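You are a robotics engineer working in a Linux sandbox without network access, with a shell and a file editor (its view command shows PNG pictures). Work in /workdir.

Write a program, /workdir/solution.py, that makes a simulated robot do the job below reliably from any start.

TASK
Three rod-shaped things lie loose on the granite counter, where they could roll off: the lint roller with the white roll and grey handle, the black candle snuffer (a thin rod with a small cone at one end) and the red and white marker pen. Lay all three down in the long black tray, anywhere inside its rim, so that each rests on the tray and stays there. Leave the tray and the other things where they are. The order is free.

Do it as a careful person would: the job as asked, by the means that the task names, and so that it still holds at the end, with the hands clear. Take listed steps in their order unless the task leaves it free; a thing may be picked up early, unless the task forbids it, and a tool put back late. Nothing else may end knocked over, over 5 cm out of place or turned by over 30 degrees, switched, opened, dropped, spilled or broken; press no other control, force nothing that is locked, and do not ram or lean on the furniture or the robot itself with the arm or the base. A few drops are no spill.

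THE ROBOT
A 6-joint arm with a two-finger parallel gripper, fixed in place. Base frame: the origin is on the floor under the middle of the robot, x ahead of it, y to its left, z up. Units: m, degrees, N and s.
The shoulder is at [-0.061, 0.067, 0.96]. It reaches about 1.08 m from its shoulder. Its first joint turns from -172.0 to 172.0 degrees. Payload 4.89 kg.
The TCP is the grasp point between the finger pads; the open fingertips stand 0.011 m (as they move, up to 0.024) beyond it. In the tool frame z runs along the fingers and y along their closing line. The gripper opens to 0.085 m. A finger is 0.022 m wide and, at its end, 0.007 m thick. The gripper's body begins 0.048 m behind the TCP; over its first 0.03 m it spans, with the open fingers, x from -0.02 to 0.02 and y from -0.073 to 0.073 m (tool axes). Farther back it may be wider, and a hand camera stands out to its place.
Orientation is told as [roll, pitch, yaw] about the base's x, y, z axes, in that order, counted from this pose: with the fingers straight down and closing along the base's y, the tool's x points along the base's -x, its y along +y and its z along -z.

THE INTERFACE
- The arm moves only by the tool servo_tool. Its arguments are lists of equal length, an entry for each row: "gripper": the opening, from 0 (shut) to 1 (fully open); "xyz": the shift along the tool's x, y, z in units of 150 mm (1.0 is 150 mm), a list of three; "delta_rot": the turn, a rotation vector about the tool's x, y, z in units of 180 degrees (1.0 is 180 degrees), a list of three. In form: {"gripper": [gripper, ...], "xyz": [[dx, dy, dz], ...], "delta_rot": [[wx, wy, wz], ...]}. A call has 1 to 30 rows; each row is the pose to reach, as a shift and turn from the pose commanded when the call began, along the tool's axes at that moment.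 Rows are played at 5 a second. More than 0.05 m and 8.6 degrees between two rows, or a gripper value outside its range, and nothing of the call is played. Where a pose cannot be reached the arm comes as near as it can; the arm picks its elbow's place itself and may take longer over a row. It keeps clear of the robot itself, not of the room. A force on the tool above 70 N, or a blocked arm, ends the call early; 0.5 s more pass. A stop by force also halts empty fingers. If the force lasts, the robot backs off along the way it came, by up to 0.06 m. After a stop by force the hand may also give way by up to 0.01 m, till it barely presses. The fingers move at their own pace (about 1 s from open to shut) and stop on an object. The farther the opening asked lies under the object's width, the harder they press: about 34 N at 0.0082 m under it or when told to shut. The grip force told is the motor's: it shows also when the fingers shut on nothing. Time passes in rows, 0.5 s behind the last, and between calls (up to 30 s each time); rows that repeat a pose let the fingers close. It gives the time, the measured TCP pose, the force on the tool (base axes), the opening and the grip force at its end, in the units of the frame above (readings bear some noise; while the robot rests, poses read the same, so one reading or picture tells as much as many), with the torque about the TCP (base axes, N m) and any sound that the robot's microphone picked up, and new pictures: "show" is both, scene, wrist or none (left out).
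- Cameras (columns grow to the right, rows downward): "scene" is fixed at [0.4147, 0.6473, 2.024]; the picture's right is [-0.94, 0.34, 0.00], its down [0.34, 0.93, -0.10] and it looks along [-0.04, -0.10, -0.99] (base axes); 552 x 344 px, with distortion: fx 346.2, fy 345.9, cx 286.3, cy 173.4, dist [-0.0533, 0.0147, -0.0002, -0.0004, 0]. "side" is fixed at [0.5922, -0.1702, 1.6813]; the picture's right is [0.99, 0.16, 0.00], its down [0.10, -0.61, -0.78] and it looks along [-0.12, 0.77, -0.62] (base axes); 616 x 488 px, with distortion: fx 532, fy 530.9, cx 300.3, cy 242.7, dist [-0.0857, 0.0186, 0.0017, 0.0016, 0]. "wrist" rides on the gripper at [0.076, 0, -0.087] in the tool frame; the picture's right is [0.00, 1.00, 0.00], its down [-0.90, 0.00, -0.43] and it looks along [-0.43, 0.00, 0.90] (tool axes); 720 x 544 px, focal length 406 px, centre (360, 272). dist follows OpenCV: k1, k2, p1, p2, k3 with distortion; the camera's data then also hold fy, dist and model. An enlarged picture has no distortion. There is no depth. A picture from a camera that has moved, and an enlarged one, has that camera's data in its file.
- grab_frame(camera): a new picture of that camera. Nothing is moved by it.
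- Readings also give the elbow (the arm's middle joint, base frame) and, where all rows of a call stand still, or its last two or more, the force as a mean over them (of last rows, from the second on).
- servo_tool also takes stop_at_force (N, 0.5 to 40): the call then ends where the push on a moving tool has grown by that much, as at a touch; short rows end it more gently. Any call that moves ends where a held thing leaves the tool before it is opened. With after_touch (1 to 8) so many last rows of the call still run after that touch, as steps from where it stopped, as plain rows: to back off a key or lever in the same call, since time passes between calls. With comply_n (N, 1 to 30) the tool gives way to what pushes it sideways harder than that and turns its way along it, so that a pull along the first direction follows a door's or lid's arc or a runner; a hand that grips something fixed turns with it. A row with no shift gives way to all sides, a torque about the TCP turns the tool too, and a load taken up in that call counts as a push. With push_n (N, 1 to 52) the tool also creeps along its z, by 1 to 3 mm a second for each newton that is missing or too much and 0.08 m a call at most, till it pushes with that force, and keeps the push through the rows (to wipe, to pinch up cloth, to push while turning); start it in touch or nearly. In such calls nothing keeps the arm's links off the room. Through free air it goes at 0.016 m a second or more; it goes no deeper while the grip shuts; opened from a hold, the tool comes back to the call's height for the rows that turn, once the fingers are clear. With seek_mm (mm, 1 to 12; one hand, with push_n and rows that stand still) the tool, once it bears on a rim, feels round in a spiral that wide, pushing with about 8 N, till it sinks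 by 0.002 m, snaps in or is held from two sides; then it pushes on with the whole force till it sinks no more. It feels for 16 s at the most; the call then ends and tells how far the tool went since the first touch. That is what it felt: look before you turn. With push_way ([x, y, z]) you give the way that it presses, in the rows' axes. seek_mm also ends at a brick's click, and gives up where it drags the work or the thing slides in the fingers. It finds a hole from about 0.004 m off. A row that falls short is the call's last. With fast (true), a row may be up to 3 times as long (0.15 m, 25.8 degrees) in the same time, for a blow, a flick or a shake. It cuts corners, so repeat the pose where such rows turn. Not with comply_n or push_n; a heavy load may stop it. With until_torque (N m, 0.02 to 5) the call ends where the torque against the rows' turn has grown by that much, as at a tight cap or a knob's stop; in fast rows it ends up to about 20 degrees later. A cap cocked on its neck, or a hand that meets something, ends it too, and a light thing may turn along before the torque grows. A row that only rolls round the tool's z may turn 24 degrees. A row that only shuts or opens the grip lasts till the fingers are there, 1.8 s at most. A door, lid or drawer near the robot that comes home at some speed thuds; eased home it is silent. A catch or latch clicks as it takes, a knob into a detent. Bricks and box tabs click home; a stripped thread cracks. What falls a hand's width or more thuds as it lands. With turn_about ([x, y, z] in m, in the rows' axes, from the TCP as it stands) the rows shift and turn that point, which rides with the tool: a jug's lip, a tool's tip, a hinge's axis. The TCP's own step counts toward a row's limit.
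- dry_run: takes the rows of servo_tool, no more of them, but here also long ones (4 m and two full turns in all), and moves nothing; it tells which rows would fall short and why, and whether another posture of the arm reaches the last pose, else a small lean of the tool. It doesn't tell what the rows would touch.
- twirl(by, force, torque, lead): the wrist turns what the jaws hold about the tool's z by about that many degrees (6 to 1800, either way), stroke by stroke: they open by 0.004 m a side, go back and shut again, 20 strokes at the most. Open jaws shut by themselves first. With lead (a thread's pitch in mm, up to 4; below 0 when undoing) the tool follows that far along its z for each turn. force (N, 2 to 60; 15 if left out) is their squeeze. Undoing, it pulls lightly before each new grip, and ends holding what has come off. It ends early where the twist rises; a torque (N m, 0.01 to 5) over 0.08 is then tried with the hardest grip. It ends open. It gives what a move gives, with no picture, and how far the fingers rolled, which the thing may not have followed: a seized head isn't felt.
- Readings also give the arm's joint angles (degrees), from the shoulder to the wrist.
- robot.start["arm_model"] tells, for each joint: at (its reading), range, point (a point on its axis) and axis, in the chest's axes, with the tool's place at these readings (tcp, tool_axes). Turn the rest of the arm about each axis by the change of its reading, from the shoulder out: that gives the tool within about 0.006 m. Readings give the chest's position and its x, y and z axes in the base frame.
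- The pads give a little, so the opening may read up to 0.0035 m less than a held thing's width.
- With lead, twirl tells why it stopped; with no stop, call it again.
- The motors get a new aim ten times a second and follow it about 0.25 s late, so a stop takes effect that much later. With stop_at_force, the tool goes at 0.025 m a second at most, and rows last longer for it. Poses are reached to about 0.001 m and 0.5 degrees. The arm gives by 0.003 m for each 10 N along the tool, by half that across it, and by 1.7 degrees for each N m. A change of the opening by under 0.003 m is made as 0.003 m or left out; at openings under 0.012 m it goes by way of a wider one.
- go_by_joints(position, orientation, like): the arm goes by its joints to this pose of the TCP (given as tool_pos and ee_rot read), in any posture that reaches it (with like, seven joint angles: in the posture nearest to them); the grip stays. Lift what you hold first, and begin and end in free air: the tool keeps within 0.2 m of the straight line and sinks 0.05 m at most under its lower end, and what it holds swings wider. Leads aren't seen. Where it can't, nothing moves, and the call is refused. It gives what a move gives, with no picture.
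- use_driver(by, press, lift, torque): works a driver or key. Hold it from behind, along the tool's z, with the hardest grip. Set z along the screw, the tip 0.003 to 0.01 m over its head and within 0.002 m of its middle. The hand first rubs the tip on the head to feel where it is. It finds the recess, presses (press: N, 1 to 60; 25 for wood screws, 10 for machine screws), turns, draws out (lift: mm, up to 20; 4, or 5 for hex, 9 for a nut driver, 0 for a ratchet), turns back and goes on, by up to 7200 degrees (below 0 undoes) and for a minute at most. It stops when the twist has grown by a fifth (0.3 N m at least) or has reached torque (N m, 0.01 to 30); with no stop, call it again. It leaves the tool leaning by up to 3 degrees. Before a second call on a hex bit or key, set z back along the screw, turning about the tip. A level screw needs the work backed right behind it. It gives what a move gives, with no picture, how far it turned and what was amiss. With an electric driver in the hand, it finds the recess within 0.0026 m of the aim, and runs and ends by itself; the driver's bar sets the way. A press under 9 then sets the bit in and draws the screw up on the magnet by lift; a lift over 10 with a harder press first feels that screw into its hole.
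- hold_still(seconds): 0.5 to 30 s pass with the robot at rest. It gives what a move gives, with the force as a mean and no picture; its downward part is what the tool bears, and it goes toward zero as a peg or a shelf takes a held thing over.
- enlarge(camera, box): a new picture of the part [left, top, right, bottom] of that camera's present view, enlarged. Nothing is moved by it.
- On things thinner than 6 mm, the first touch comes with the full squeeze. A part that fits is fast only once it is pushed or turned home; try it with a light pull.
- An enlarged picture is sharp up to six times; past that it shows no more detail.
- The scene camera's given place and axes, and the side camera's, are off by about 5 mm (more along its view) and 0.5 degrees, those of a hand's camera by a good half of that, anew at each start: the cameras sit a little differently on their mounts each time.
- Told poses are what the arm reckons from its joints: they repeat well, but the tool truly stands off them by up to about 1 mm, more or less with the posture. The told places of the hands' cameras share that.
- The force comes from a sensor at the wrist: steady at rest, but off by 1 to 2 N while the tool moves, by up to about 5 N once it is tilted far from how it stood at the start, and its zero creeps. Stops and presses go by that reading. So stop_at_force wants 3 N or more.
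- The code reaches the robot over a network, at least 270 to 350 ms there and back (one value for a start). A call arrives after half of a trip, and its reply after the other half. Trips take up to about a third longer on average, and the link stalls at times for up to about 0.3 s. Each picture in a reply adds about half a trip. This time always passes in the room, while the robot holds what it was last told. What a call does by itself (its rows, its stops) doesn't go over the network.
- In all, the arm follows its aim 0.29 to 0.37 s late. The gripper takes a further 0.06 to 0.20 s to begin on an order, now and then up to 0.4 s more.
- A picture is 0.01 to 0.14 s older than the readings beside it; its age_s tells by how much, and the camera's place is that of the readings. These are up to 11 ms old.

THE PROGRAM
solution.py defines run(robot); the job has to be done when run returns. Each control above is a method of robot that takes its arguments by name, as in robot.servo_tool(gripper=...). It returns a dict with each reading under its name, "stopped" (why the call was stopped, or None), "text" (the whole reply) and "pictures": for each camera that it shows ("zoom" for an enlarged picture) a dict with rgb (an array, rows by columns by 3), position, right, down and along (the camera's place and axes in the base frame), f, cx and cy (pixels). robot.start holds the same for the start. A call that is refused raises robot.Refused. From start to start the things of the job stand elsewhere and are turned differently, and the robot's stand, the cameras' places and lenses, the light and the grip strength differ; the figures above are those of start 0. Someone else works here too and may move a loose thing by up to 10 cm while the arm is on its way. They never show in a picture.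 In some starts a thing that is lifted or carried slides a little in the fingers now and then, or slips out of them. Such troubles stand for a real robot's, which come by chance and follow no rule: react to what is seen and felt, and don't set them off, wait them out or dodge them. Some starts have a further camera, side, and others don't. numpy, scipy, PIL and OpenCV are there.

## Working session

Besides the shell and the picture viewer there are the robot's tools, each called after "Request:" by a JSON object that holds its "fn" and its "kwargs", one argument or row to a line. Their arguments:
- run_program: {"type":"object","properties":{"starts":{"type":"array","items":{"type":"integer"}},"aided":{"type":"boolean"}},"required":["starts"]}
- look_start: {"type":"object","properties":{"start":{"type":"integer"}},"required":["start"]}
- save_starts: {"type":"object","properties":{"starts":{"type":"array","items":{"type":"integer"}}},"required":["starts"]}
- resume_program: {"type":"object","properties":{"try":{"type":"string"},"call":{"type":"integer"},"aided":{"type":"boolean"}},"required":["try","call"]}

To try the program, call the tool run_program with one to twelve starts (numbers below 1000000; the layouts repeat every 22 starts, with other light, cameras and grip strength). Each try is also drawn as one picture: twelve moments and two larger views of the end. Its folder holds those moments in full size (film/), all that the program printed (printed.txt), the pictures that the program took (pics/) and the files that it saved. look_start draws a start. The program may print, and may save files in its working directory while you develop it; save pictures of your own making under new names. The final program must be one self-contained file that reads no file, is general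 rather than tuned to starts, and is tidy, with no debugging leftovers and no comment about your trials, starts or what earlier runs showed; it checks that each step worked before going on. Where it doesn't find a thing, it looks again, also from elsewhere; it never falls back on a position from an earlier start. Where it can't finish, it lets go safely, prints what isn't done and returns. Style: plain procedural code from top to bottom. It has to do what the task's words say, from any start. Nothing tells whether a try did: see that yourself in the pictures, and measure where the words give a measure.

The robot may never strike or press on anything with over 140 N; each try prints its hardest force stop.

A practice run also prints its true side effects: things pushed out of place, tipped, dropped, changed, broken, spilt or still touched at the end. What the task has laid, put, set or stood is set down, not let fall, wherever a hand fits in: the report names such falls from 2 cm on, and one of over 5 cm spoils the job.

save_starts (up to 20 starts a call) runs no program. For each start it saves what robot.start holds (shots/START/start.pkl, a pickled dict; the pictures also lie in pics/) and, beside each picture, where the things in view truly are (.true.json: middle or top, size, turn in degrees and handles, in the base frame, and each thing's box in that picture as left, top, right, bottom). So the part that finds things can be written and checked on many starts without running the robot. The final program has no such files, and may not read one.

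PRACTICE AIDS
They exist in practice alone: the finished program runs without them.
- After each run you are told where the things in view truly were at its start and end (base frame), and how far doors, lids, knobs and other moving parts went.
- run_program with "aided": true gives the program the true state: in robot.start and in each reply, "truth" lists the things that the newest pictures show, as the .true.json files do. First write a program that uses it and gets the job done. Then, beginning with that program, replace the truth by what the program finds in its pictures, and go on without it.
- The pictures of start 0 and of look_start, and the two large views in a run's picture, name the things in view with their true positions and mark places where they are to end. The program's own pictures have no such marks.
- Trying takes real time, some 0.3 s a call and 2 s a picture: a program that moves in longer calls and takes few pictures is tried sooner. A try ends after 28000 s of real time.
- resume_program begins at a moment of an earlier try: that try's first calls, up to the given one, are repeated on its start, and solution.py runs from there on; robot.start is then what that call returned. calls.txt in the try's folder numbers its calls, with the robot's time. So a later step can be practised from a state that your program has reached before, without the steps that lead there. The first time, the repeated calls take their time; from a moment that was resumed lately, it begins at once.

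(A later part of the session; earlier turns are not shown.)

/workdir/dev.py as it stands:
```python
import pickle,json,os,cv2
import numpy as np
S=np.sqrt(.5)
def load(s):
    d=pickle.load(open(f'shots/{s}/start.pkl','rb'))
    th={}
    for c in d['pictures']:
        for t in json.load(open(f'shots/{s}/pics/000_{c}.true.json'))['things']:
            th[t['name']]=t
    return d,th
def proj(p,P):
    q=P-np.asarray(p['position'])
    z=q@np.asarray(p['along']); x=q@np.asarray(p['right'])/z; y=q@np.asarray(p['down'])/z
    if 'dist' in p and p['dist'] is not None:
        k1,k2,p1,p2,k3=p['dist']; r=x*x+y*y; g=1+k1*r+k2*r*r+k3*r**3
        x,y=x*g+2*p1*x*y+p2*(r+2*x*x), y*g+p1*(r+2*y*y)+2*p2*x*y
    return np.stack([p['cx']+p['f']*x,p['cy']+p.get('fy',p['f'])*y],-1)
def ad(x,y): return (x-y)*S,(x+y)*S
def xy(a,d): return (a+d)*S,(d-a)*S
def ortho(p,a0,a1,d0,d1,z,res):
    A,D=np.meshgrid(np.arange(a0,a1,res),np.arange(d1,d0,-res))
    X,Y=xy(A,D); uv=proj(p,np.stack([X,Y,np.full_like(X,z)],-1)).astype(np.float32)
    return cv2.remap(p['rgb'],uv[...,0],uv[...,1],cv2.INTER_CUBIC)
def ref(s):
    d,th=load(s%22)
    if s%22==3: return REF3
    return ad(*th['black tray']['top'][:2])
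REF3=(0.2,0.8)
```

View /workdir/v/a.png

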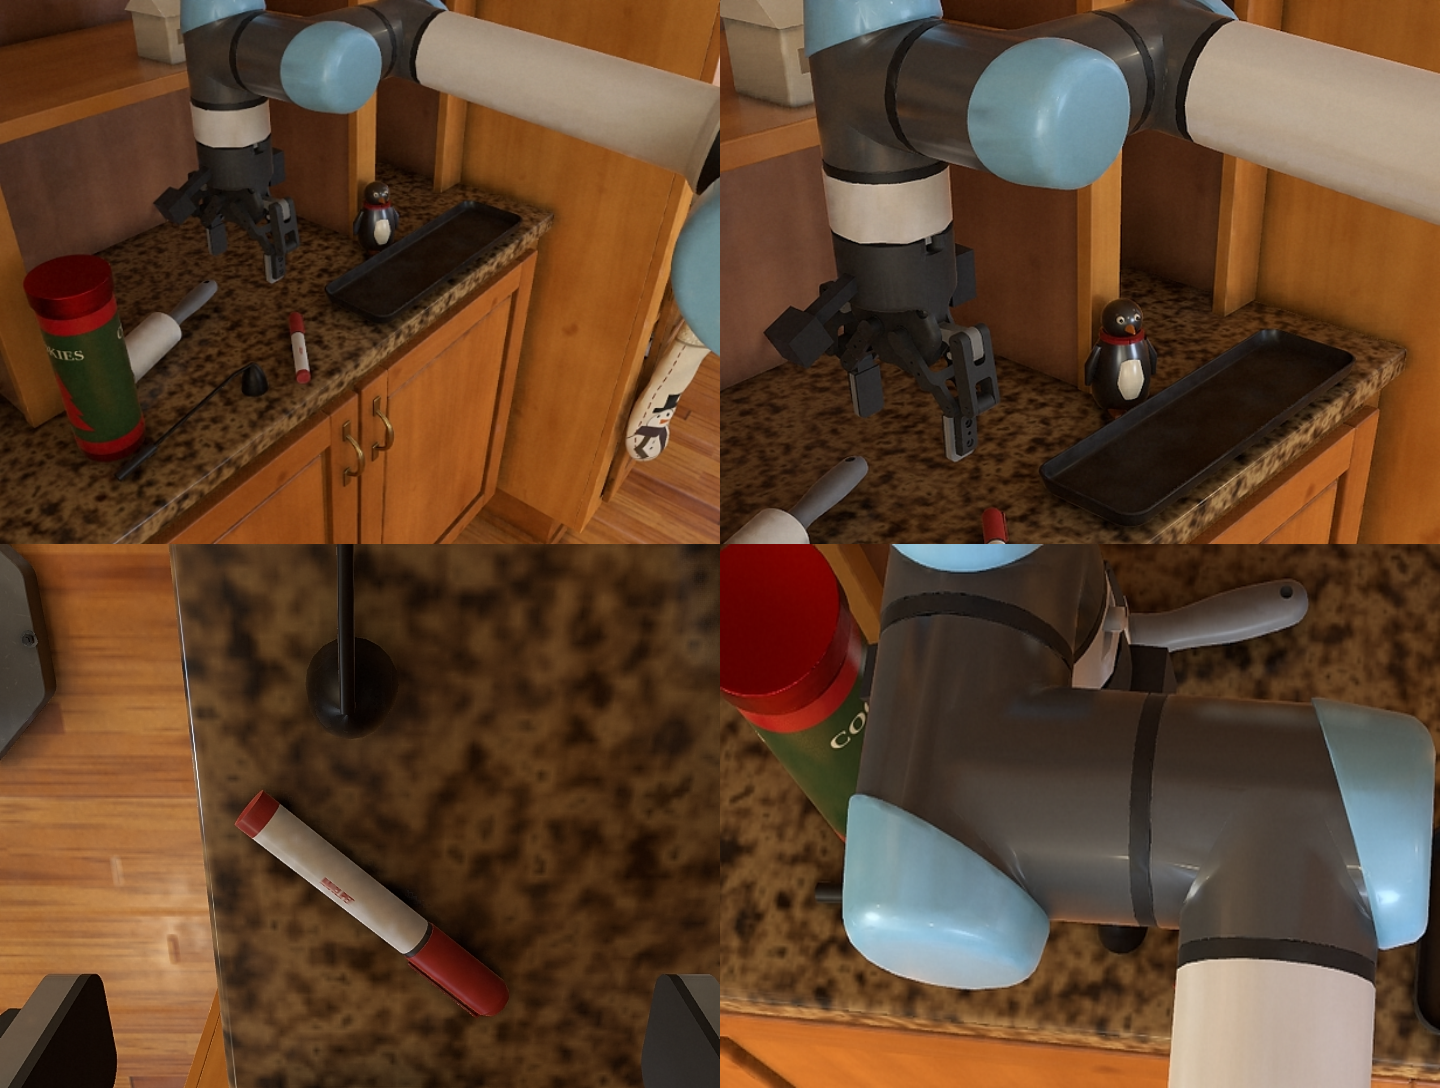

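```bash
cd /workdir; cat > m1.py <<'E'
from dev import *
V=pickle.load(open('runs/003_start1/views.pkl','rb'))
d,th=load(1)
def strip(p,t,z,res=0.0003,L=.14,W=.04):
    c=np.array(t['centre']); y=np.radians(t['yaw']); u=np.array([np.cos(y),np.sin(y),0]); v=np.array([-np.sin(y),np.cos(y),0])
    A,B=np.meshgrid(np.arange(-L,L,res),np.arange(W,-W,-res))
    P=c+A[...,None]*u+B[...,None]*v; P[...,2]=z
    uv=proj(p,P).astype(np.float32)
    im=cv2.remap(p['rgb'],uv[...,0],uv[...,1],cv2.INTER_CUBIC)[...,::-1].copy()
    im=(255*(im/255.)**.6).astype(np.uint8)
    for a in np.arange(-.12,.13,.02):
        x=int((a+L)/res); cv2.line(im,(x,0),(x,20),(255,255,0),1); cv2.putText(im,f'{a*1000:.0f}',(x,32),0,.4,(255,255,255))
    cv2.line(im,(0,int(W/res)),(30,int(W/res)),(0,255,0));cv2.line(im,(im.shape[1]-30,int(W/res)),(im.shape[1],int(W/res)),(0,255,0))
    return im
def vert(p,t,res=0.0003,L=.14):
    c=np.array(t['centre']); y=np.radians(t['yaw']); u=np.array([np.cos(y),np.sin(y),0])
    A,B=np.meshgrid(np.arange(-L,L,res),np.arange(.994,.914,-res))
    P=c+A[...,None]*u; P[...,2]=B
    uv=proj(p,P).astype(np.float32)
    im=cv2.remap(p['rgb'],uv[...,0],uv[...,1],cv2.INTER_CUBIC)[...,::-1].copy()
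    return (255*(im/255.)**.6).astype(np.uint8)
w=[V[i]['pictures']['wrist'] for i in range(4)]
rows=[]
rows.append(np.hstack([strip(w[0],th['lint roller'],.9595),strip(w[3],th['lint roller'],.9595)]))
rows.append(np.hstack([strip(w[2],th['marker pen'],.943),strip(w[3],th['marker pen'],.943)]))
rows.append(np.hstack([strip(w[0],th['candle snuffer'],.94),strip(w[2],th['candle snuffer'],.94)]))
rows.append(np.hstack([vert(V[4]['pictures']['side'],th['candle snuffer']),vert(w[2],th['candle snuffer'])]))
cv2.imwrite('v/a.png',np.vstack(rows))
E
python3 m1.py
```

```text
(no output)
```

View /workdir/v/a.png

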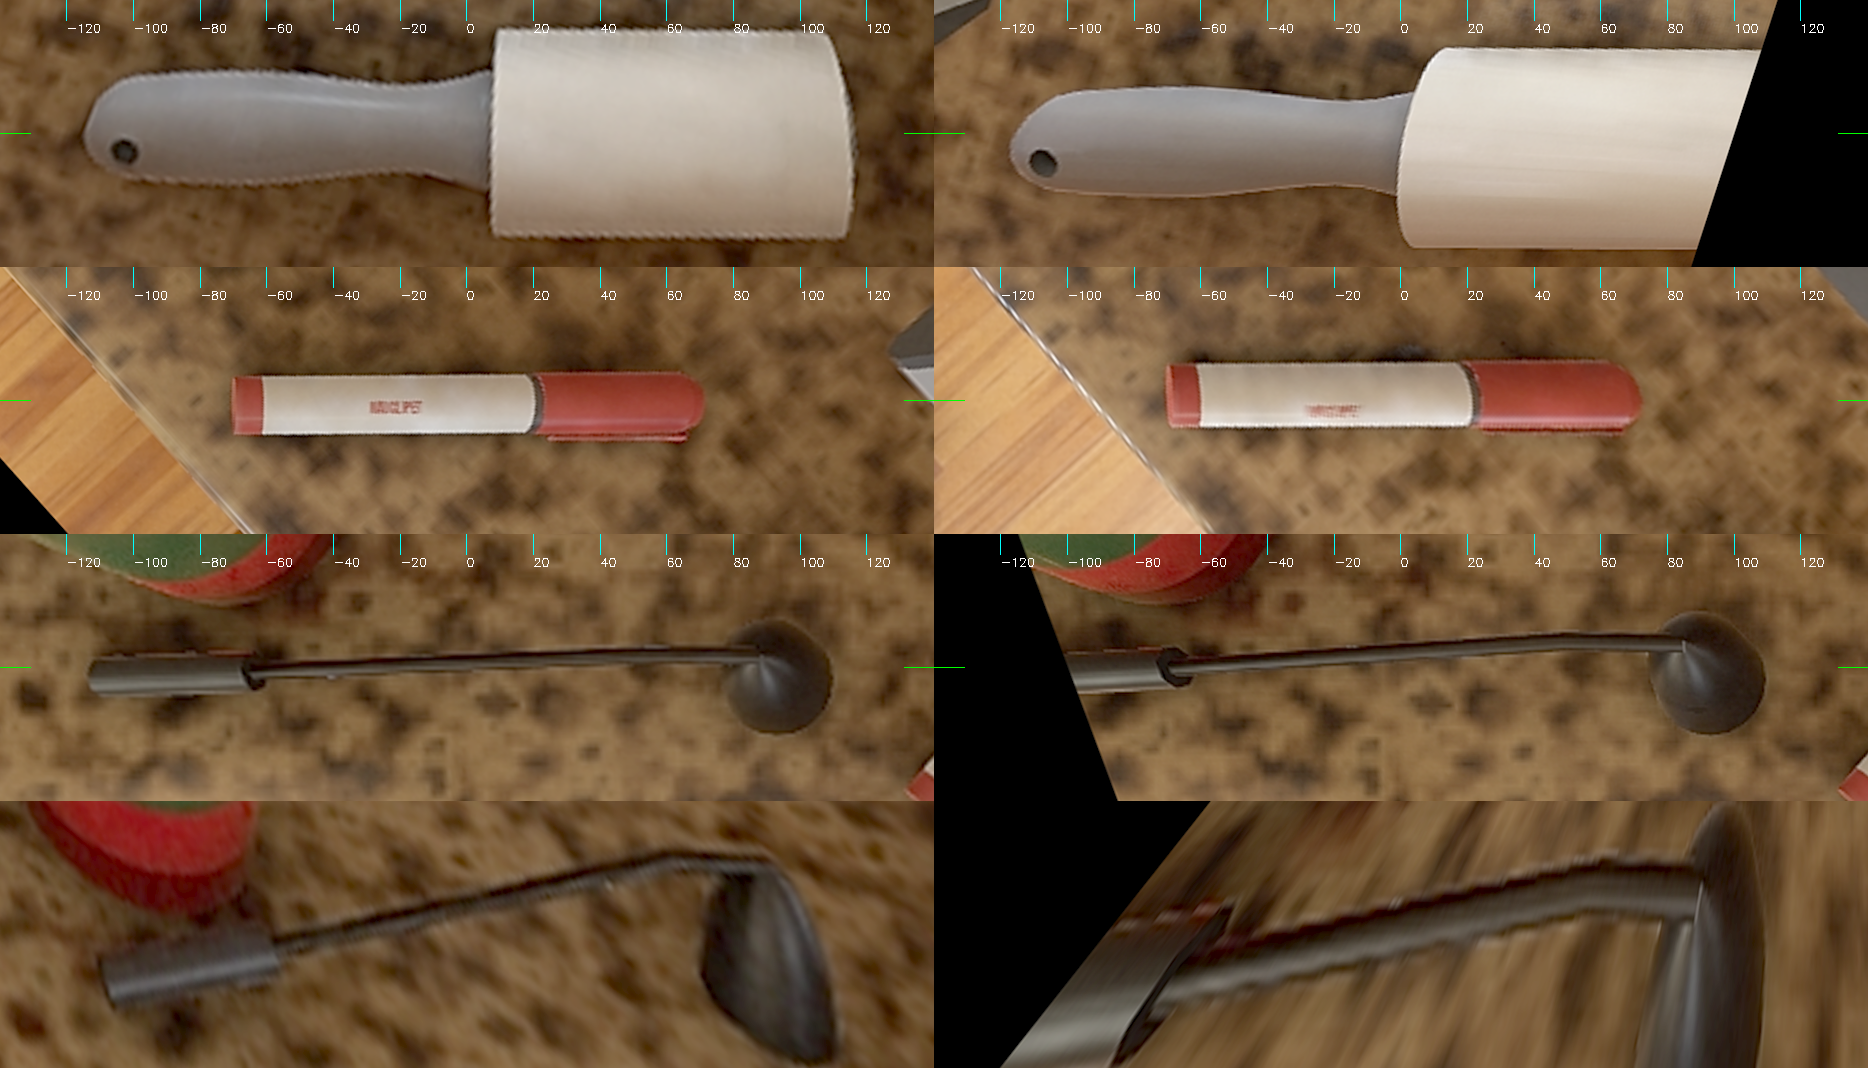

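```bash
cd /workdir; cat > m2.py <<'E'
from dev import *
from scipy.spatial.transform import Rotation as Rot
from scipy.optimize import least_squares
import time
V=pickle.load(open('runs/003_start1/views.pkl','rb'))
d,th=load(1); r=ref(1)
w=[V[i]['pictures']['wrist'] for i in range(4)]
def cam(p,c):
    A=np.array([p['right'],p['down'],p['along']]).T
    B=A@Rot.from_rotvec(c[3:6]).as_matrix()
    return dict(p,position=p['position']+A@c[:3],right=B[:,0],down=B[:,1],along=B[:,2])
def back(p,uv,z):
    ray=p['along']+((uv[:,:1]-p['cx'])*p['right']+(uv[:,1:]-p['cy'])*p['down'])/p['f']
    return p['position']+ray*((z-p['position'][2])/ray[:,2:])
t=time.time()
res=.001; a0,a1,d0,d1=r[0]-.75,r[0]+.3,r[1]-.07,r[1]+.35
O=[cv2.cvtColor(ortho(p,a0,a1,d0,d1,.934,res),cv2.COLOR_RGB2GRAY).astype(np.float32) for p in w]
O=[np.log(o+8) for o in O]; O=[cv2.GaussianBlur(o,(0,0),1)-cv2.GaussianBlur(o,(0,0),6) for o in O]
M=[]
def W(q): 
    X,Y=xy(a0+q[:,0]*res,d1-q[:,1]*res); return np.stack([X,Y,X*0+.934],-1)
for i in range(4):
  for j in range(i):
    A=[];B=[]
    for y in range(32,O[0].shape[0]-32,25):
      for x in range(32,O[0].shape[1]-32,25):
        T=O[i][y-16:y+17,x-16:x+17]
        if T.std()<.04 or T.std()>.3: continue
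        m=cv2.matchTemplate(O[j][y-31:y+32,x-31:x+32],T,cv2.TM_CCOEFF_NORMED)
        _,v,_,(u,k)=cv2.minMaxLoc(m)
        if v>.85 and 0<u<30 and 0<k<30:
            du=.5*(m[k,u-1]-m[k,u+1])/(m[k,u-1]-2*v+m[k,u+1]); dk=.5*(m[k-1,u]-m[k+1,u])/(m[k-1,u]-2*v+m[k+1,u])
            A.append((x,y));B.append((x+u+du-15,y+k+dk-15))
    if A:
        A=np.array(A,float);B=np.array(B); print(i,j,len(A),np.median(B-A,0))
        M.append((i,j,proj(w[i],W(A)),proj(w[j],W(B))))
def f(c): 
    z=.934+(c[6] if len(c)>6 else 0)
    return np.concatenate([(back(cam(w[i],c),A,z)-back(cam(w[j],c),B,z))[:,:2].ravel() for i,j,A,B in M])*1000
for n in (7,6):
    s=least_squares(f,np.zeros(n),loss='cauchy',f_scale=.5,x_scale=.003); print(np.round(s.x*1000,2),np.median(abs(s.fun)),time.time()-t)
w=[cam(p,s.x) for p in w]
pickle.dump(w,open('v/w1.pkl','wb'))
rows=[]
for p in w[:2]:
    im=ortho(p,r[0]-.8,r[0]+.4,r[1]-.12,r[1]+.46,.934,0.0008)[...,::-1].copy(); im=(255*(im/255.)**.7).astype(np.uint8)
    for a in np.arange(-.8,.45,.1):
        x=int(round((a+.8)/.0008)); cv2.line(im,(x,0),(x,2000),(255,255,0),1); cv2.putText(im,f'{a:.1f}',(x,12),0,.4,(255,255,255))
    for dd in np.arange(-.1,.5,.1):
        y=int(round((.46-dd)/.0008)); cv2.line(im,(0,y),(2000,y),(255,255,0),1); cv2.putText(im,f'{dd:.1f}',(0,y),0,.4,(255,255,255))
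    rows.append(im)
cv2.imwrite('v/a.png',np.vstack(rows))
E
python3 m2.py
```

```text
1 0 117 [ 1.90332031 -0.65977478]
2 0 185 [0.41464233 0.82263184]
2 1 102 [-1.63435364  1.44482422]
3 0 104 [1.97923279 3.13887024]
3 1 61 [-0.10296631  3.87408447]
3 2 81 [1.77655029 2.54779053]
[-4.000e-02 -2.176e+01  5.292e+01  5.000e-02 -9.800e-01  2.120e+00
 -5.482e+01] 0.1047423238351719 0.8301739692687988
[-0.35  1.37  3.55 -0.83 -0.18  2.45] 0.20846201101082373 0.850658655166626
```

View /workdir/v/a.png

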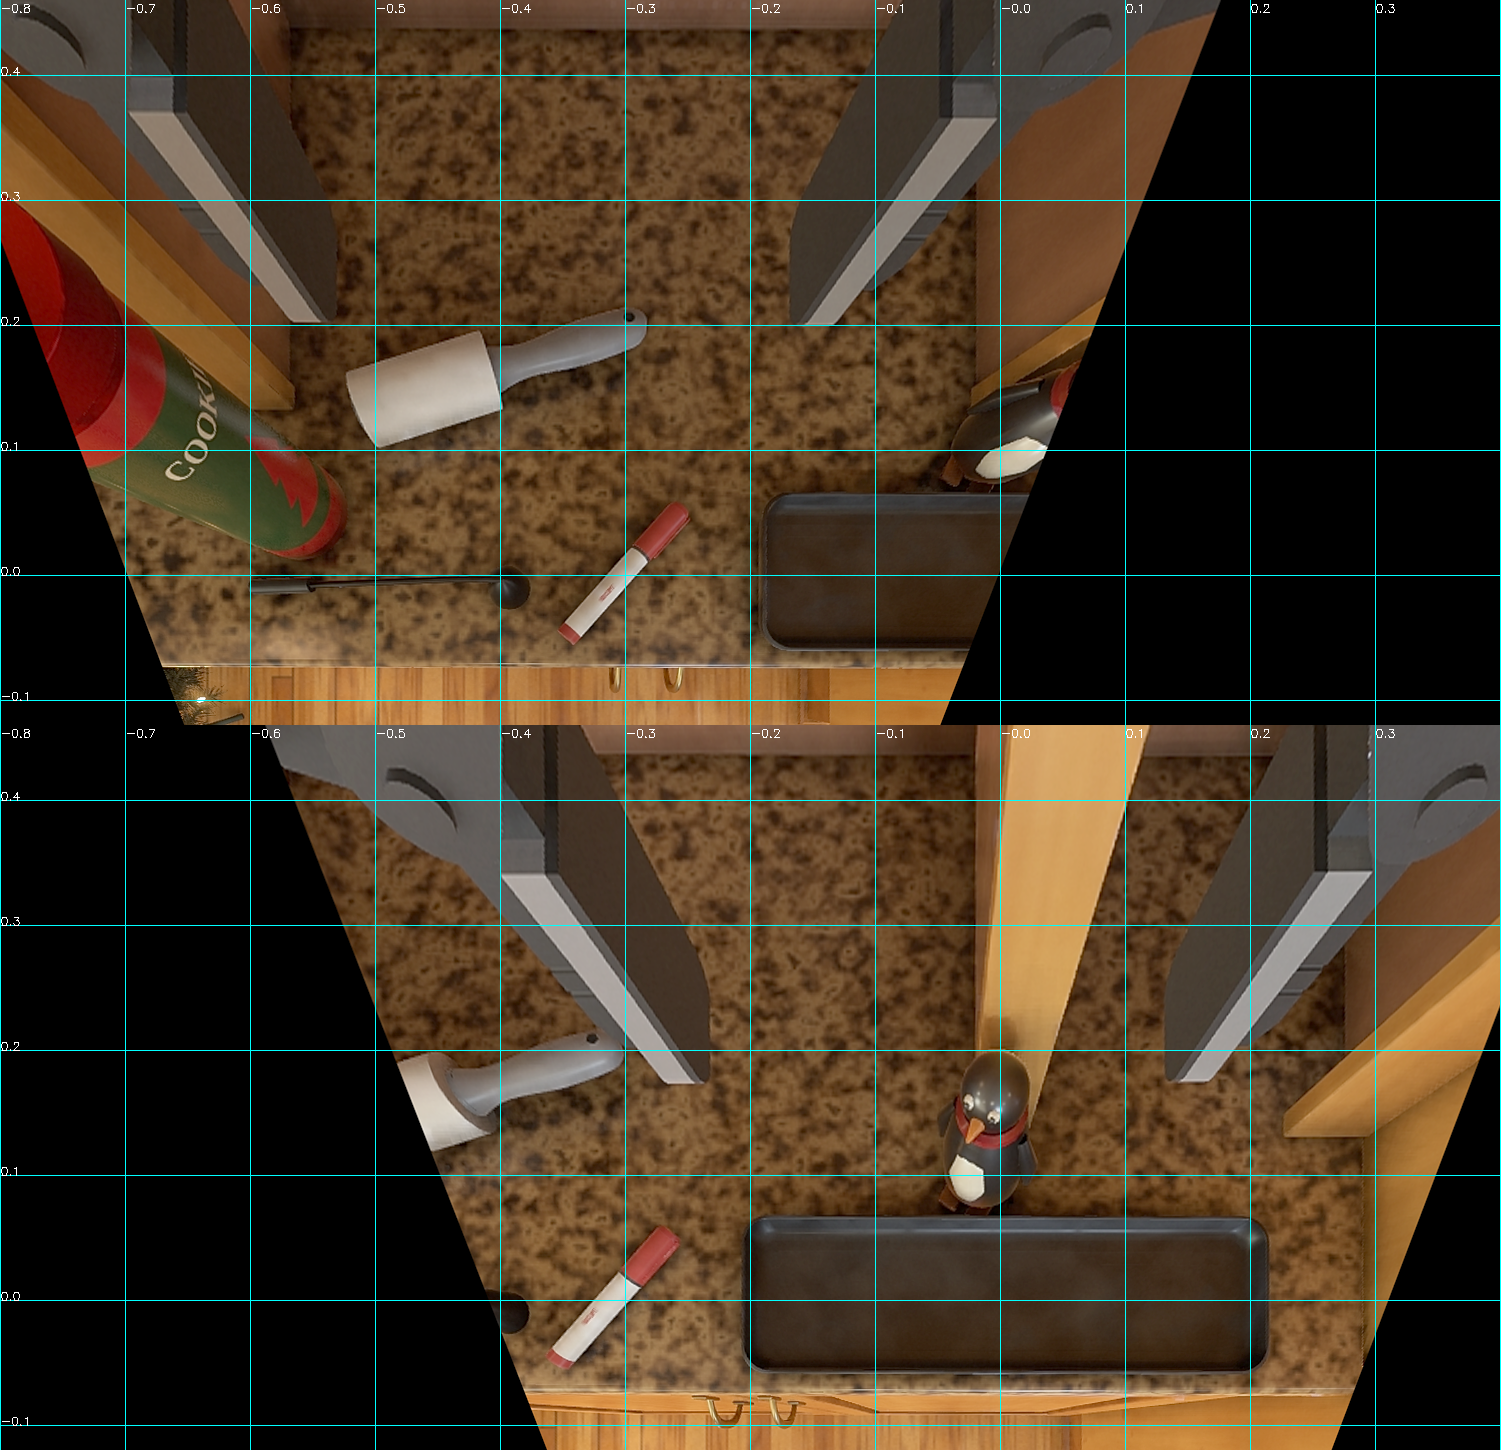

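```bash
mkdir -p /workdir/src; cd /workdir/src; cat > a_head.py <<'E'
"""Lay the lint roller, the candle snuffer and the marker pen in the long black tray.

Lengths are in metres and angles in radians, in the base frame.
The place of a thing is (x, y, z of what it lies on, yaw, roll about its length).
The pose of the hand is (x, y, z, yaw, roll, pitch): the fingers start straight down and are
turned about the vertical, then about the line across the jaws, then about their closing line.
A grip is (spot along the thing, yaw of the hand against the thing, roll, pitch, set-back of the
TCP behind the thing's axis).
"""
import itertools

import cv2
import numpy as np
from scipy.optimize import least_squares
from scipy.spatial.transform import Rotation

DEG = np.pi / 180
UP = np.array([0.0, 0.0, 1.0])

# ---------------------------------------------------------------- sizes

FINGERS_DOWN = np.diag([-1.0, 1.0, -1.0])
FULL_GAP = 0.085
SHOULDER = np.array([0.06, 0.0, 0.96])
UPPER_ARM, FOREARM, WRIST_LINK, WRIST_SIDE, ARM_SIDE, HAND_LENGTH = 0.425, 0.392, 0.1, 0.127, 0.134, 0.242

COUNTER_Z = 0.934
TRAY_FLOOR = 0.004
TRAY_RIM = 0.022
TRAY_OUTER = np.array([0.2, 0.06])
TRAY_INNER = np.array([0.193, 0.053])

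# Boxes (x0, x1, y0, y1, z0, z1) from the middle of the counter's front edge; y runs to the back.
BAY, POST, SHELF_FRONT, SIDE_WALL = 0.271, 0.06, 0.204, 0.584
FURNITURE = [(-1.0, 1.0, 0.0, 0.6, -0.9, -0.015),
             (-1.0, 1.0, SHELF_FRONT, 0.6, 0.335, 1.2),
             (-1.0, -BAY, SHELF_FRONT, 0.6, 0.0, 1.2),
             (BAY, BAY + POST, SHELF_FRONT, 0.6, 0.0, 1.2),
             (BAY, 1.0, SHELF_FRONT, 0.6, 0.3, 1.2),
             (SIDE_WALL - POST, 1.0, SHELF_FRONT, 0.6, 0.0, 1.2),
             (-1.0, 1.0, 0.5, 0.6, 0.0, 1.2),
             (SIDE_WALL, 1.0, -0.2, 0.6, -0.9, 1.2),
             (-1.0, -0.455, 0.02, 0.6, 0.0, 1.2)]

# Round parts: (along, height, radius) at either end, and the colour.
PARTS = {
    "marker pen": [((-0.0675, 0.009, 0.009), (-0.059, 0.009, 0.009), "red"),
                   ((-0.059, 0.009, 0.009), (0.02, 0.009, 0.009), "white"),
                   ((0.022, 0.009, 0.009), (0.0675, 0.009, 0.009), "red")],
    "lint roller": [((-0.1085, 0.0255, 0.0135), (0.006, 0.0255, 0.0125), "grey"),
                    ((0.006, 0.0255, 0.0255), (0.1085, 0.0255, 0.0255), "white")],
    "candle snuffer": [((-0.109, 0.0057, 0.0057), (-0.061, 0.0165, 0.0057), "black"),
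                       ((-0.061, 0.0165, 0.0023), (0.058, 0.043, 0.0023), "black"),
                       ((0.058, 0.043, 0.0023), (0.084, 0.043, 0.0023), "black"),
                       ((0.087, 0.034, 0.009), (0.092, 0.008, 0.017), "black")],
    "cookie tin": [((0.0, 0.0, 0.039), (0.0, 0.19, 0.039), "green"),
                   ((0.0, 0.19, 0.042), (0.0, 0.231, 0.042), "red")],
    "penguin": [((0.0, 0.0, 0.038), (0.0, 0.07, 0.038), "black"),
                ((0.0, 0.07, 0.03), (0.0, 0.121, 0.03), "black")],
}
RODS = ["marker pen", "lint roller", "candle snuffer"]
STANDING = ["cookie tin", "penguin"]

# Where a rod may be held, the best spot first, and the spot above which it balances.
SPOTS = {"marker pen": [0.0, -0.018, 0.018, -0.036, 0.036],
         "lint roller": [0.03, 0.05, 0.07, -0.02, -0.045],
         "candle snuffer": [0.015, 0.035, -0.01, -0.035]}

TIP_CLEARANCE = 0.002
LEAST_ROOM = 0.002
AMPLE_ROOM = 0.015
HOVER = 0.09
E
cat > b_geom.py <<'E'

# ---------------------------------------------------------------- geometry


def wrap(angle):
    return (angle + np.pi) % (2 * np.pi) - np.pi


def unit(vectors):
    return vectors / np.maximum(np.linalg.norm(vectors, axis=-1, keepdims=True), 1e-9)


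def turned(places, vectors):
    """Vectors (m, 3) of a thing's own frame, in the base frame for each of the places (..., 5)."""
    cos, sin = np.cos(places[..., 3, None]), np.sin(places[..., 3, None])
    x, y, z = np.asarray(vectors, float).T
    return np.stack([cos * x - sin * y, sin * x + cos * y, z + 0 * cos], -1)


def placed(places, points):
    return places[..., None, :3] + turned(places, points)


def local(place, points):
    return (points - place[:3]) @ turned(place, np.eye(3)).T


def tool_axes(poses):
    return Rotation.from_euler("ZXY", poses[..., 3:]).as_matrix() @ FINGERS_DOWN


def backed_off(poses, distance):
    moved = np.array(poses)
    moved[..., :3] -= distance * tool_axes(poses)[..., 2]
    return moved


def raised(poses, height):
    return poses + np.array([0, 0, height, 0, 0, 0])


def parts_of(name, roll=0.0):
    """The thing's parts as (start, end, start radius, end radius, colour) in its own frame."""
    parts = []
    for start, end, colour in PARTS[name]:
        parts.append((np.array([start[0], 0, start[1]]), np.array([end[0], 0, end[1]]), start[2], end[2], colour))
    return parts


def balls_of(name, roll=0.0):
    """Rows (x, y, z, radius) that fill the thing, in its own frame."""
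    rows = []
    for start, end, first, last, _ in parts_of(name, roll):
        length = np.linalg.norm(end - start)
        inset = min(0.6 * min(first, last) / length, 0.5)
        for share in np.linspace(inset, 1 - inset, int(length / 0.016) + 2):
            rows.append([*(start + share * (end - start)), first + share * (last - first)])
    return np.array(rows)


def axis_at(name, roll, spot):
    """The point on the rod's axis at this spot, the axis' direction and the radius there."""
    for start, end, first, last, _ in parts_of(name, roll):
        if spot <= end[0]:
            share = (spot - start[0]) / (end[0] - start[0])
            return start + share * (end - start), unit(end - start), first + share * (last - first)


# ---------------------------------------------------------------- room to move
# An obstacle is an upright prism: (x, y, yaw, half length, half width, rounding, bottom, top).


def box_prisms(place, boxes):
    rows = []
    for x0, x1, y0, y1, z0, z1 in boxes:
        x, y, z = placed(place, [[(x0 + x1) / 2, (y0 + y1) / 2, 0]])[0]
        rows.append([x, y, place[3], (x1 - x0) / 2, (y1 - y0) / 2, 0, z + z0, z + z1])
    return rows


def prisms_of(name, place):
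    if name == "counter":
        return box_prisms(place, FURNITURE)
    if name == "tray":
        (a, b), (c, d) = TRAY_OUTER, TRAY_INNER
        walls = [(-a, a, d, b), (-a, a, -b, -d), (c, a, -b, b), (-a, -c, -b, b)]
        corners = [(*sorted([i * (c - 0.005), i * a]), *sorted([j * (d - 0.005), j * b]))
                   for i in (-1, 1) for j in (-1, 1)]
        return box_prisms(place, [(*wall, 0, TRAY_RIM) for wall in walls + corners])
    rows = []
    for start, end, first, last, _ in parts_of(name, place[4]):
        (x0, y0, z0), (x1, y1, z1) = placed(place, [start, end])
        radius, length = max(first, last), np.hypot(x1 - x0, y1 - y0)
        if length > abs(z1 - z0):
            shape = [length / 2, radius, 0, place[2], max(z0, z1) + radius]
        else:
            shape = [0, 0, radius, place[2], max(z0, z1)]
        rows.append([(x0 + x1) / 2, (y0 + y1) / 2, np.arctan2(y1 - y0, x1 - x0), *shape])
    return rows


def obstacles(world, without=()):
    return [row for name, place in world.items() if name not in without for row in prisms_of(name, place)]


def room(balls, prisms):
    """The least distance between the balls (n, m, 4) and the prisms, for each of the n cases."""
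    x, y, z, radius = np.moveaxis(balls.astype(np.float32), -1, 0).copy()
    least = np.full(x.shape, 1.0, np.float32)
    for px, py, yaw, length, width, rounding, bottom, top in np.array(prisms, np.float32):
        cos, sin = np.cos(yaw), np.sin(yaw)
        along = np.maximum(abs((x - px) * cos + (y - py) * sin) - length, 0)
        across = np.maximum(abs((y - py) * cos - (x - px) * sin) - width, 0)
        flat = np.maximum(np.sqrt(along ** 2 + across ** 2) - rounding, 0)
        high = np.maximum(np.maximum(bottom - z, z - top), 0)
        np.minimum(least, flat ** 2 + high ** 2, out=least)
    return (np.sqrt(least) - radius).min(-1)


def tip_depth(gap):
    """How far the fingertips stand beyond the TCP at this opening."""
    return 0.024 - 0.013 * ((gap - 0.009) / 0.076) ** 2


def tip_drop(poses, gap):
    """How far the lowest corner of the fingertips lies under the TCP."""
    x, y, z = tool_axes(poses)[..., 2, :].T
    return 0.011 * abs(x) + (gap / 2 + 0.007) * abs(y) - tip_depth(gap) * z


def finger_balls(gap):
    """Rows (x, y, z, radius) that cover the fingers, in the tool frame."""
    finger = [(0.007, 0.0035, 0.004, 0.0045), (0.0055, 0.006, 0.015, 0.007),
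              (0.004, 0.008, 0.03, 0.009), (0.004, 0.016, 0.05, 0.017)]
    return np.array([[i * x, j * (gap / 2 + out), tip_depth(gap) - back, radius]
                     for x, out, back, radius in finger for i in (-1, 1) for j in (-1, 1)])


def hand_balls(gap):
    """Rows (x, y, z, radius) that cover the knuckles, the palm, the camera and the wrist."""
    knuckle = 0.032 + 0.5 * gap / 2
    return np.array([[0, knuckle, -0.055, 0.024], [0, -knuckle, -0.055, 0.024],
                     [0, 0.046, -0.085, 0.026], [0, -0.046, -0.085, 0.026], [0, 0, -0.08, 0.04],
                     [0.081, 0, -0.097, 0.032], [0.05, 0, -0.105, 0.02], [-0.04, 0, -0.11, 0.024],
                     *[[0, 0, -back, 0.05] for back in (0.115, 0.15, 0.185, 0.22, 0.25, 0.27)]])


def on_hand(poses, balls):
    centres = poses[:, None, :3] + balls[:, :3] @ tool_axes(poses).transpose(0, 2, 1)
    return np.concatenate([centres, np.broadcast_to(balls[:, 3:], (len(poses), len(balls), 1))], -1)


def arm_at(poses):
    """Balls that cover the arm at these poses, and how well the joints stay inside their ranges."""
    axes = tool_axes(poses)
    wrist = poses[:, :3] - HAND_LENGTH * axes[..., 2]
    x, y, _ = (wrist - SHOULDER).T
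    bearing = np.arctan2(y, x) - np.arcsin(np.minimum(ARM_SIDE / np.hypot(x, y), 1))
    left = np.stack([-np.sin(bearing), np.cos(bearing), 0 * bearing], -1)
    link = unit(np.cross(axes[..., 2], left))
    bend = wrist - WRIST_LINK * link
    end = bend - WRIST_SIDE * left
    span = np.linalg.norm(end - SHOULDER, axis=-1, keepdims=True)
    out = (end - SHOULDER) / span
    along = np.minimum((span ** 2 + UPPER_ARM ** 2 - FOREARM ** 2) / (2 * span), UPPER_ARM)
    elbow = SHOULDER + along * out + np.sqrt(UPPER_ARM ** 2 - along ** 2) * np.cross(out, left)
    centres = [wrist - 0.05 * link, bend, bend - 0.025 * link, bend - 0.06 * left, end, end - 0.025 * left]
    centres += [end + share * (elbow - end) for share in (0.15, 0.3, 0.5, 0.75)]
    balls = np.concatenate([np.stack(centres, 1), np.full((len(poses), len(centres), 1), 0.055)], -1)
    twist = np.arctan2((link * axes[..., 1]).sum(-1), -(link * axes[..., 0]).sum(-1))
    twist = wrap(twist - bearing + poses[:, 3]) + bearing - poses[:, 3]
    slack = np.minimum(0.5 * (UPPER_ARM + FOREARM - 0.005 - span[:, 0]), 0.05 * (165 * DEG - abs(twist)))
    return balls, slack


def robot_room(poses, gap, prisms, load=None):
    """The room that the robot has at each pose; load holds the balls of what it carries."""
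    arm, slack = arm_at(poses)
    hand = np.vstack([finger_balls(gap), hand_balls(gap)] + ([] if load is None else [load]))
    return np.minimum(room(np.concatenate([on_hand(poses, hand), arm], 1), prisms), slack)


def tightness(distance):
    """A cost that is zero with ample room and infinite with too little."""
    lack = np.maximum(1 - distance / AMPLE_ROOM, 0)
    return np.where(distance < LEAST_ROOM, np.inf, 4 * lack ** 2)
E
cat > d_plan.py <<'E'

# ---------------------------------------------------------------- planning


def between(start, goal):
    steps = int(max(np.linalg.norm(goal[:3] - start[:3]) / 0.012, abs(goal[3:] - start[3:]).max() / (5 * DEG)))
    return np.linspace(start, goal, steps + 2)


def plan_route(world, start, goal, gap, without=(), load=None):
    """The poses to pass on the way to the goal, straight or by one detour; None if there is no way."""
    prisms = obstacles(world, without)
    at_ends = robot_room(np.array([start, goal]), gap, prisms, load).min()
    wanted = min(0.008, at_ends - 0.001)
    if robot_room(between(start, goal), gap, prisms, load).min() >= wanted:
        return [goal]
    shifts = turned(world["counter"], list(itertools.product(
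        (0, -0.06, 0.06), (0, -0.04, 0.04, -0.1, -0.2), (0, 0.03, 0.07, 0.15))))
    detours = []
    for shift, way, turn, lean in itertools.product(shifts, (0.15, 0.5, 0.85), (0, 0.5, 1), (0, 1)):
        via = start + np.array([way, way, way, turn, lean, lean]) * (goal - start)
        via[:3] += shift
        if load is None or local(world["counter"], via[:3])[1] > 0.04:
            detours.append((np.linalg.norm(shift) + 2 * shift[2], via))
    vias = np.array([via for _, via in sorted(detours, key=lambda detour: detour[0])])
    for via in vias[robot_room(vias, gap, prisms, load) >= wanted][:250]:
        if all(robot_room(between(*leg), gap, prisms, load).min() >= wanted for leg in ((start, via), (via, goal))):
            return [via, goal]
    return None


def width_at(name, spot):
    return 2 * axis_at(name, 0.0, spot)[2]


def grip_poses(name, places, grip):
    """The hand's poses that hold the rod by this grip at each of the places (n, 5)."""
    spot, yaw, roll, pitch, setback = grip
    point, way, _ = axis_at(name, places[0, 4], spot)
    square = np.arctan2(way[1], way[0]) + np.arcsin(np.tan(np.arcsin(way[2])) * np.tan(roll) * np.cos(yaw))
    poses = np.zeros((len(places), 6))
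    poses[:, :3] = placed(places, [point])[:, 0]
    ahead = np.arctan2(poses[:, 1], poses[:, 0])
    poses[:, 3] = ahead + wrap(places[:, 3] + square + yaw - ahead)
    poses[:, 4:] = roll, pitch
    return backed_off(poses, setback)


def load_of(name, place, pose):
    """The balls of the rod in the tool frame, when the hand at this pose holds it at this place."""
    balls = balls_of(name, place[4])
    balls[:, :3] = (placed(place, balls[:, :3]) - pose[:3]) @ tool_axes(pose)
    return balls


def list_grips(world, name):
    """The ways to take the rod as (cost, grip, opening), the best first."""
    place, others = world[name], obstacles(world, [name])
    itself = prisms_of(name, place)
    found = []
    for spot, spare in itertools.product(SPOTS[name], (0.018, 0.009)):
        width = width_at(name, spot)
        gap = max(width + spare, 0.014)
        grips = np.array(list(itertools.product(
            [spot], (0, np.pi), np.arange(-42, 43, 7) * DEG, np.arange(-40, 41, 10) * DEG, [0])))
        poses = np.vstack([grip_poses(name, place[None], grip) for grip in grips])
        drop = np.maximum(tip_drop(poses, gap), tip_drop(poses, width))
        grips[:, 4] = (drop + TIP_CLEARANCE + place[2] - poses[:, 2]) / -tool_axes(poses)[:, 2, 2]
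        grips[:, 4] = np.maximum(grips[:, 4], tip_depth(width) - 0.02)
        bite = tip_depth(width) - grips[:, 4]
        poses = backed_off(poses, grips[:, 4:])
        free = np.min([robot_room(backed_off(poses, back), gap, others) for back in (0, 0.02, 0.045)], 0)
        free = np.minimum(free, robot_room(backed_off(poses, HOVER), FULL_GAP, others))
        free = np.minimum(free, robot_room(raised(poses, 0.035), width, others))
        free = np.minimum(free, room(on_hand(poses, hand_balls(gap)), itself))
        cost = (tightness(free) + 25 * abs(spot - SPOTS[name][0]) + 60 * (0.018 - spare) + 0.006 / np.maximum(bite, 1e-4)
                + 3 * grips[:, 2] ** 2 + 2 * grips[:, 3] ** 2)
        found += [(cost[i], grips[i], gap) for i in np.flatnonzero(np.isfinite(cost) & (bite > 0.0025))]
    return sorted(found, key=lambda entry: entry[0])


def slots_of(world, name, roll, others):
    """Places for the rod in the tray, with the room that it and the fingers have at each."""
    balls = balls_of(name, roll)
    reach = TRAY_INNER[0] - abs(balls[:, 0]).max() - 0.02
    grid = np.array(list(itertools.product(np.linspace(-reach, reach, 7), np.linspace(-0.03, 0.03, 9),
                                           (0, np.pi), (-5 * DEG, 0, 5 * DEG))))
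    slots = np.zeros((len(grid), 5))
    slots[:, :3] = placed(world["tray"], np.c_[grid[:, :2], np.full(len(grid), TRAY_FLOOR)])
    slots[:, 3], slots[:, 4] = world["tray"][3] + grid[:, 2] + grid[:, 3], roll
    point, _, radius = axis_at(name, roll, SPOTS[name][0])
    balls = np.vstack([balls] + [[point[0], point[1] + side * (radius + 0.005), 0.01, 0.008] for side in (-1, 1)])
    balls = np.concatenate([placed(slots, balls[:, :3]), np.tile(balls[:, 3:], (len(slots), 1, 1))], -1)
    free = room(balls, others)
    best = np.argsort(-free)[:160]
    return slots[best], balls[best].astype(np.float32), free[best]


def list_slots(world, name, later):
    """Places for the rod in the tray, each with the room that is left when the later rods lie there too."""
    names = [name] + later
    others = obstacles(world, names)
    options = [slots_of(world, other, world[other][4] if other in world else 0.0, others) for other in names]
    left = np.ones([1] * len(names), np.float32)
    for i, (_, balls, free) in enumerate(options):
        left = np.minimum(left, free.reshape([-1 if k == i else 1 for k in range(len(names))]))
        for j in range(i):
            a, b = options[j][1][:, None, :, None], balls[None, :, None, :]
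            apart = (np.hypot(a[..., 0] - b[..., 0], a[..., 1] - b[..., 1]) - a[..., 3] - b[..., 3]).min((2, 3))
            left = np.minimum(left, apart.reshape([left.shape[k] if k in (i, j) else 1 for k in range(len(names))]))
    return options[0][0], left.reshape(len(left), -1).max(1)


def plan_laying(world, name, grip, start, load, slots):
    """How to lay the held rod in the tray, as (cost, slot, route, last pose); None if there is no way."""
    places, left = slots
    others = obstacles(world, [name])
    width = width_at(name, grip[0])
    gap = release_gap(width)
    rolls = [grip[2]] if name == "candle snuffer" else [r for r in np.arange(-42, 43, 7) * DEG if abs(r) < abs(grip[2]) + DEG]
    poses = np.vstack([grip_poses(name, places, [*grip[:2], roll, *grip[3:]]) for roll in rolls])
    places, left = np.tile(places, (len(rolls), 1)), np.tile(left, len(rolls))
    free = np.minimum(robot_room(poses, gap, others, load), robot_room(backed_off(poses, HOVER), gap, others))
    far = np.linalg.norm(places[:, :2] - start[:2], axis=1)
    cost = (tightness(free) + 4 * np.maximum(1 - left / AMPLE_ROOM, 0) ** 2 + 3 * poses[:, 4] ** 2
            + 0.15 * abs(poses[:, 3] - start[3]) - (1.5 * far if name == "lint roller" else -far))
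    lowest = (on_hand(start[None], load)[0, :, 2] - load[:, 3]).min() - COUNTER_Z
    for i in np.argsort(cost)[:min(6, np.isfinite(cost).sum())]:
        for height in (0.036, 0.048, 0.068, 0.095):
            lifted = raised(start, max(height - lowest, 0))
            above = raised(poses[i], height - TRAY_FLOOR)
            legs = np.vstack([between(start, lifted), between(above, poses[i])])
            if robot_room(legs, width, others, load).min() < min(LEAST_ROOM, robot_room(start[None], width, others, load)[0]) - 0.001:
                continue
            if robot_room(np.array([lifted, above]), width, others, load).min() < 0.006:
                continue
            route = plan_route(world, lifted, above, width, [name], load)
            if route:
                return cost[i] + 20 * height, places[i], [lifted] + route, poses[i]
    return None


def release_gap(width):
    return max(width + 0.009, 0.014)


def plan_move(world, name, later):
    """The best way to take the rod such that it can be laid in the tray, as (cost, grip, opening)."""
    slots = list_slots(world, name, later)
    plans, tried = [], []
    for cost, grip, gap in list_grips(world, name):
        if len(plans) >= 3 or len(tried) >= 15:
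            break
        if any(np.allclose(grip[:2], other[:2]) and abs(grip[2:4] - other[2:4]).max() < 12 * DEG for other in tried):
            continue
        tried.append(grip)
        pose = grip_poses(name, world[name][None], grip)[0]
        laying = plan_laying(world, name, grip, pose, load_of(name, world[name], pose), slots)
        if laying:
            plans.append((cost + laying[0], grip, gap))
    return min(plans, key=lambda plan: plan[0], default=None)
E
cd ..; cat > t_plan.py <<'E'
import time,sys
exec(''.join(open(f'src/{f}.py').read() for f in ('a_head','b_geom','d_plan')))
import dev
np.set_printoptions(precision=3,suppress=True,linewidth=200)
def true_world(s):
    d,th=dev.load(s); r=dev.ref(s)
    w={}
    P=lambda a,dd,yaw=0: np.array([*dev.xy(r[0]+a,r[1]+dd),COUNTER_Z,yaw,0])
    w['counter']=P(-.294,-.073,-45*DEG); w['cookie tin']=P(-.56,.051); w['penguin']=P(-.018,.0976)
    t=th['black tray']; w['tray']=np.array([*t['top'][:2],COUNTER_Z,t['yaw']*DEG,0])
    for n in RODS: w[n]=np.array([*th[n]['centre'][:2],COUNTER_Z,th[n]['yaw']*DEG,0])
    return w
if __name__=='__main__':
  for s in map(int,sys.argv[1:]):
    w=true_world(s); todo=list(RODS)
    for n in RODS:
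        t=time.time(); todo.remove(n)
        p=plan_move(w,n,todo)
        if p is None: print(s,n,'NONE',len(list_grips(w,n))); continue
        c,g,gap=p; pose=grip_poses(n,w[n][None],g)[0]
        sl=list_slots(w,n,todo)
        l=plan_laying(w,n,g,pose,load_of(n,w[n],pose),sl)
        print(s,n[:6],f'c={c:.1f} s={g[0]:.3f} roll={g[2]/DEG:.0f} pitch={g[3]/DEG:.0f} bite={tip_depth(width_at(n,g[0]))-g[4]:.4f} gap={gap:.3f} yaw {pose[3]/DEG:.0f}->{l[3][3]/DEG:.0f} r{l[3][4]/DEG:.0f} slot',local(w['tray'],l[1][:3])[:2],f'{wrap(l[1][3]-w["tray"][3])/DEG:.0f} h={l[2][0][2]-pose[2]:.3f} n={len(l[2])} left={sl[1].max():.3f} t={time.time()-t:.1f}')
        w[n]=l[1]
E
python3 -c "
import dev,numpy as np
d,th=dev.load(3)
import cv2
im=dev.ortho(d['pictures']['scene'],-.5,.5,.65,1.1,.934,.001)[...,::-1].copy()
for a in np.arange(-.5,.5,.1):
    x=int(round((a+.5)/.001)); cv2.line(im,(x,0),(x,2000),(255,255,0),1); cv2.putText(im,f'{a:.1f}',(x,12),0,.4,(255,255,255))
for dd in np.arange(.7,1.1,.1):
    y=int(round((1.1-dd)/.001)); cv2.line(im,(0,y),(2000,y),(255,255,0),1); cv2.putText(im,f'{dd:.1f}',(0,y),0,.4,(255,255,255))
cv2.imwrite('v/a.png',im)
"; python3 t_plan.py 0 1 2 4 5
```

```text
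0 marker c=6.0 s=0.000 roll=0 pitch=0 bite=0.0070 gap=0.036 yaw 189->140 r0 slot [-0.11   0.015] -175 h=0.036 n=2 left=0.001 t=0.8
0 lint r c=3.7 s=0.050 roll=21 pitch=0 bite=0.0127 gap=0.069 yaw -45->-40 r7 slot [ 0.048 -0.   ] 5 h=0.036 n=3 left=0.007 t=0.8
0 candle c=4.7 s=0.015 roll=-7 pitch=-10 bite=0.0200 gap=0.023 yaw 137->-48 r-7 slot [-0.067 -0.03 ] 175 h=0.050 n=3 left=0.007 t=3.6
1 marker c=5.0 s=0.000 roll=0 pitch=0 bite=0.0070 gap=0.036 yaw 3->140 r0 slot [-0.11   0.015] -175 h=0.036 n=2 left=0.003 t=0.7
1 lint r c=3.3 s=0.030 roll=-14 pitch=10 bite=0.0144 gap=0.069 yaw 153->-40 r0 slot [ 0.048 -0.   ] 5 h=0.036 n=3 left=0.007 t=1.6
1 candle c=4.6 s=0.015 roll=-7 pitch=0 bite=0.0200 gap=0.023 yaw 137->-48 r-7 slot [-0.067 -0.03 ] 175 h=0.050 n=3 left=0.007 t=2.1
2 marker c=5.1 s=0.000 roll=0 pitch=0 bite=0.0070 gap=0.036 yaw 45->-40 r0 slot [ 0.11  -0.015] 5 h=0.036 n=3 left=0.003 t=0.8
2 lint r c=3.2 s=0.030 roll=-7 pitch=0 bite=0.0197 gap=0.069 yaw 135->-40 r0 slot [-0.048  0.   ] -175 h=0.036 n=3 left=0.007 t=21.5
2 candle c=4.0 s=0.015 roll=-7 pitch=0 bite=0.0200 gap=0.023 yaw 137->132 r-7 slot [0.067 0.03 ] -5 h=0.038 n=3 left=0.007 t=1.5
4 marker c=5.7 s=0.000 roll=0 pitch=0 bite=0.0070 gap=0.036 yaw -55->-40 r0 slot [-0.11   0.015] -175 h=0.036 n=2 left=0.001 t=0.7
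4 lint r c=3.1 s=0.030 roll=-21 pitch=0 bite=0.0127 gap=0.069 yaw 135->140 r-7 slot [ 0.048 -0.   ] 5 h=0.036 n=3 left=0.007 t=5.5
4 candle c=4.4 s=0.015 roll=7 pitch=0 bite=0.0200 gap=0.023 yaw -39->132 r7 slot [-0.067 -0.03 ] 175 h=0.038 n=2 left=0.007 t=2.1
5 marker c=6.1 s=0.000 roll=7 pitch=0 bite=0.0051 gap=0.027 yaw 58->140 r-7 slot [-0.11   0.015] -175 h=0.036 n=2 left=0.003 t=0.7
5 lint r c=2.9 s=0.030 roll=0 pitch=-10 bite=0.0200 gap=0.069 yaw 68->140 r0 slot [ 0.048 -0.   ] 5 h=0.036 n=3 left=0.007 t=0.8
5 candle c=4.6 s=0.015 roll=-7 pitch=0 bite=0.0200 gap=0.023 yaw 137->-48 r-7 slot [-0.067 -0.03 ] 175 h=0.050 n=3 left=0.007 t=2.0
```

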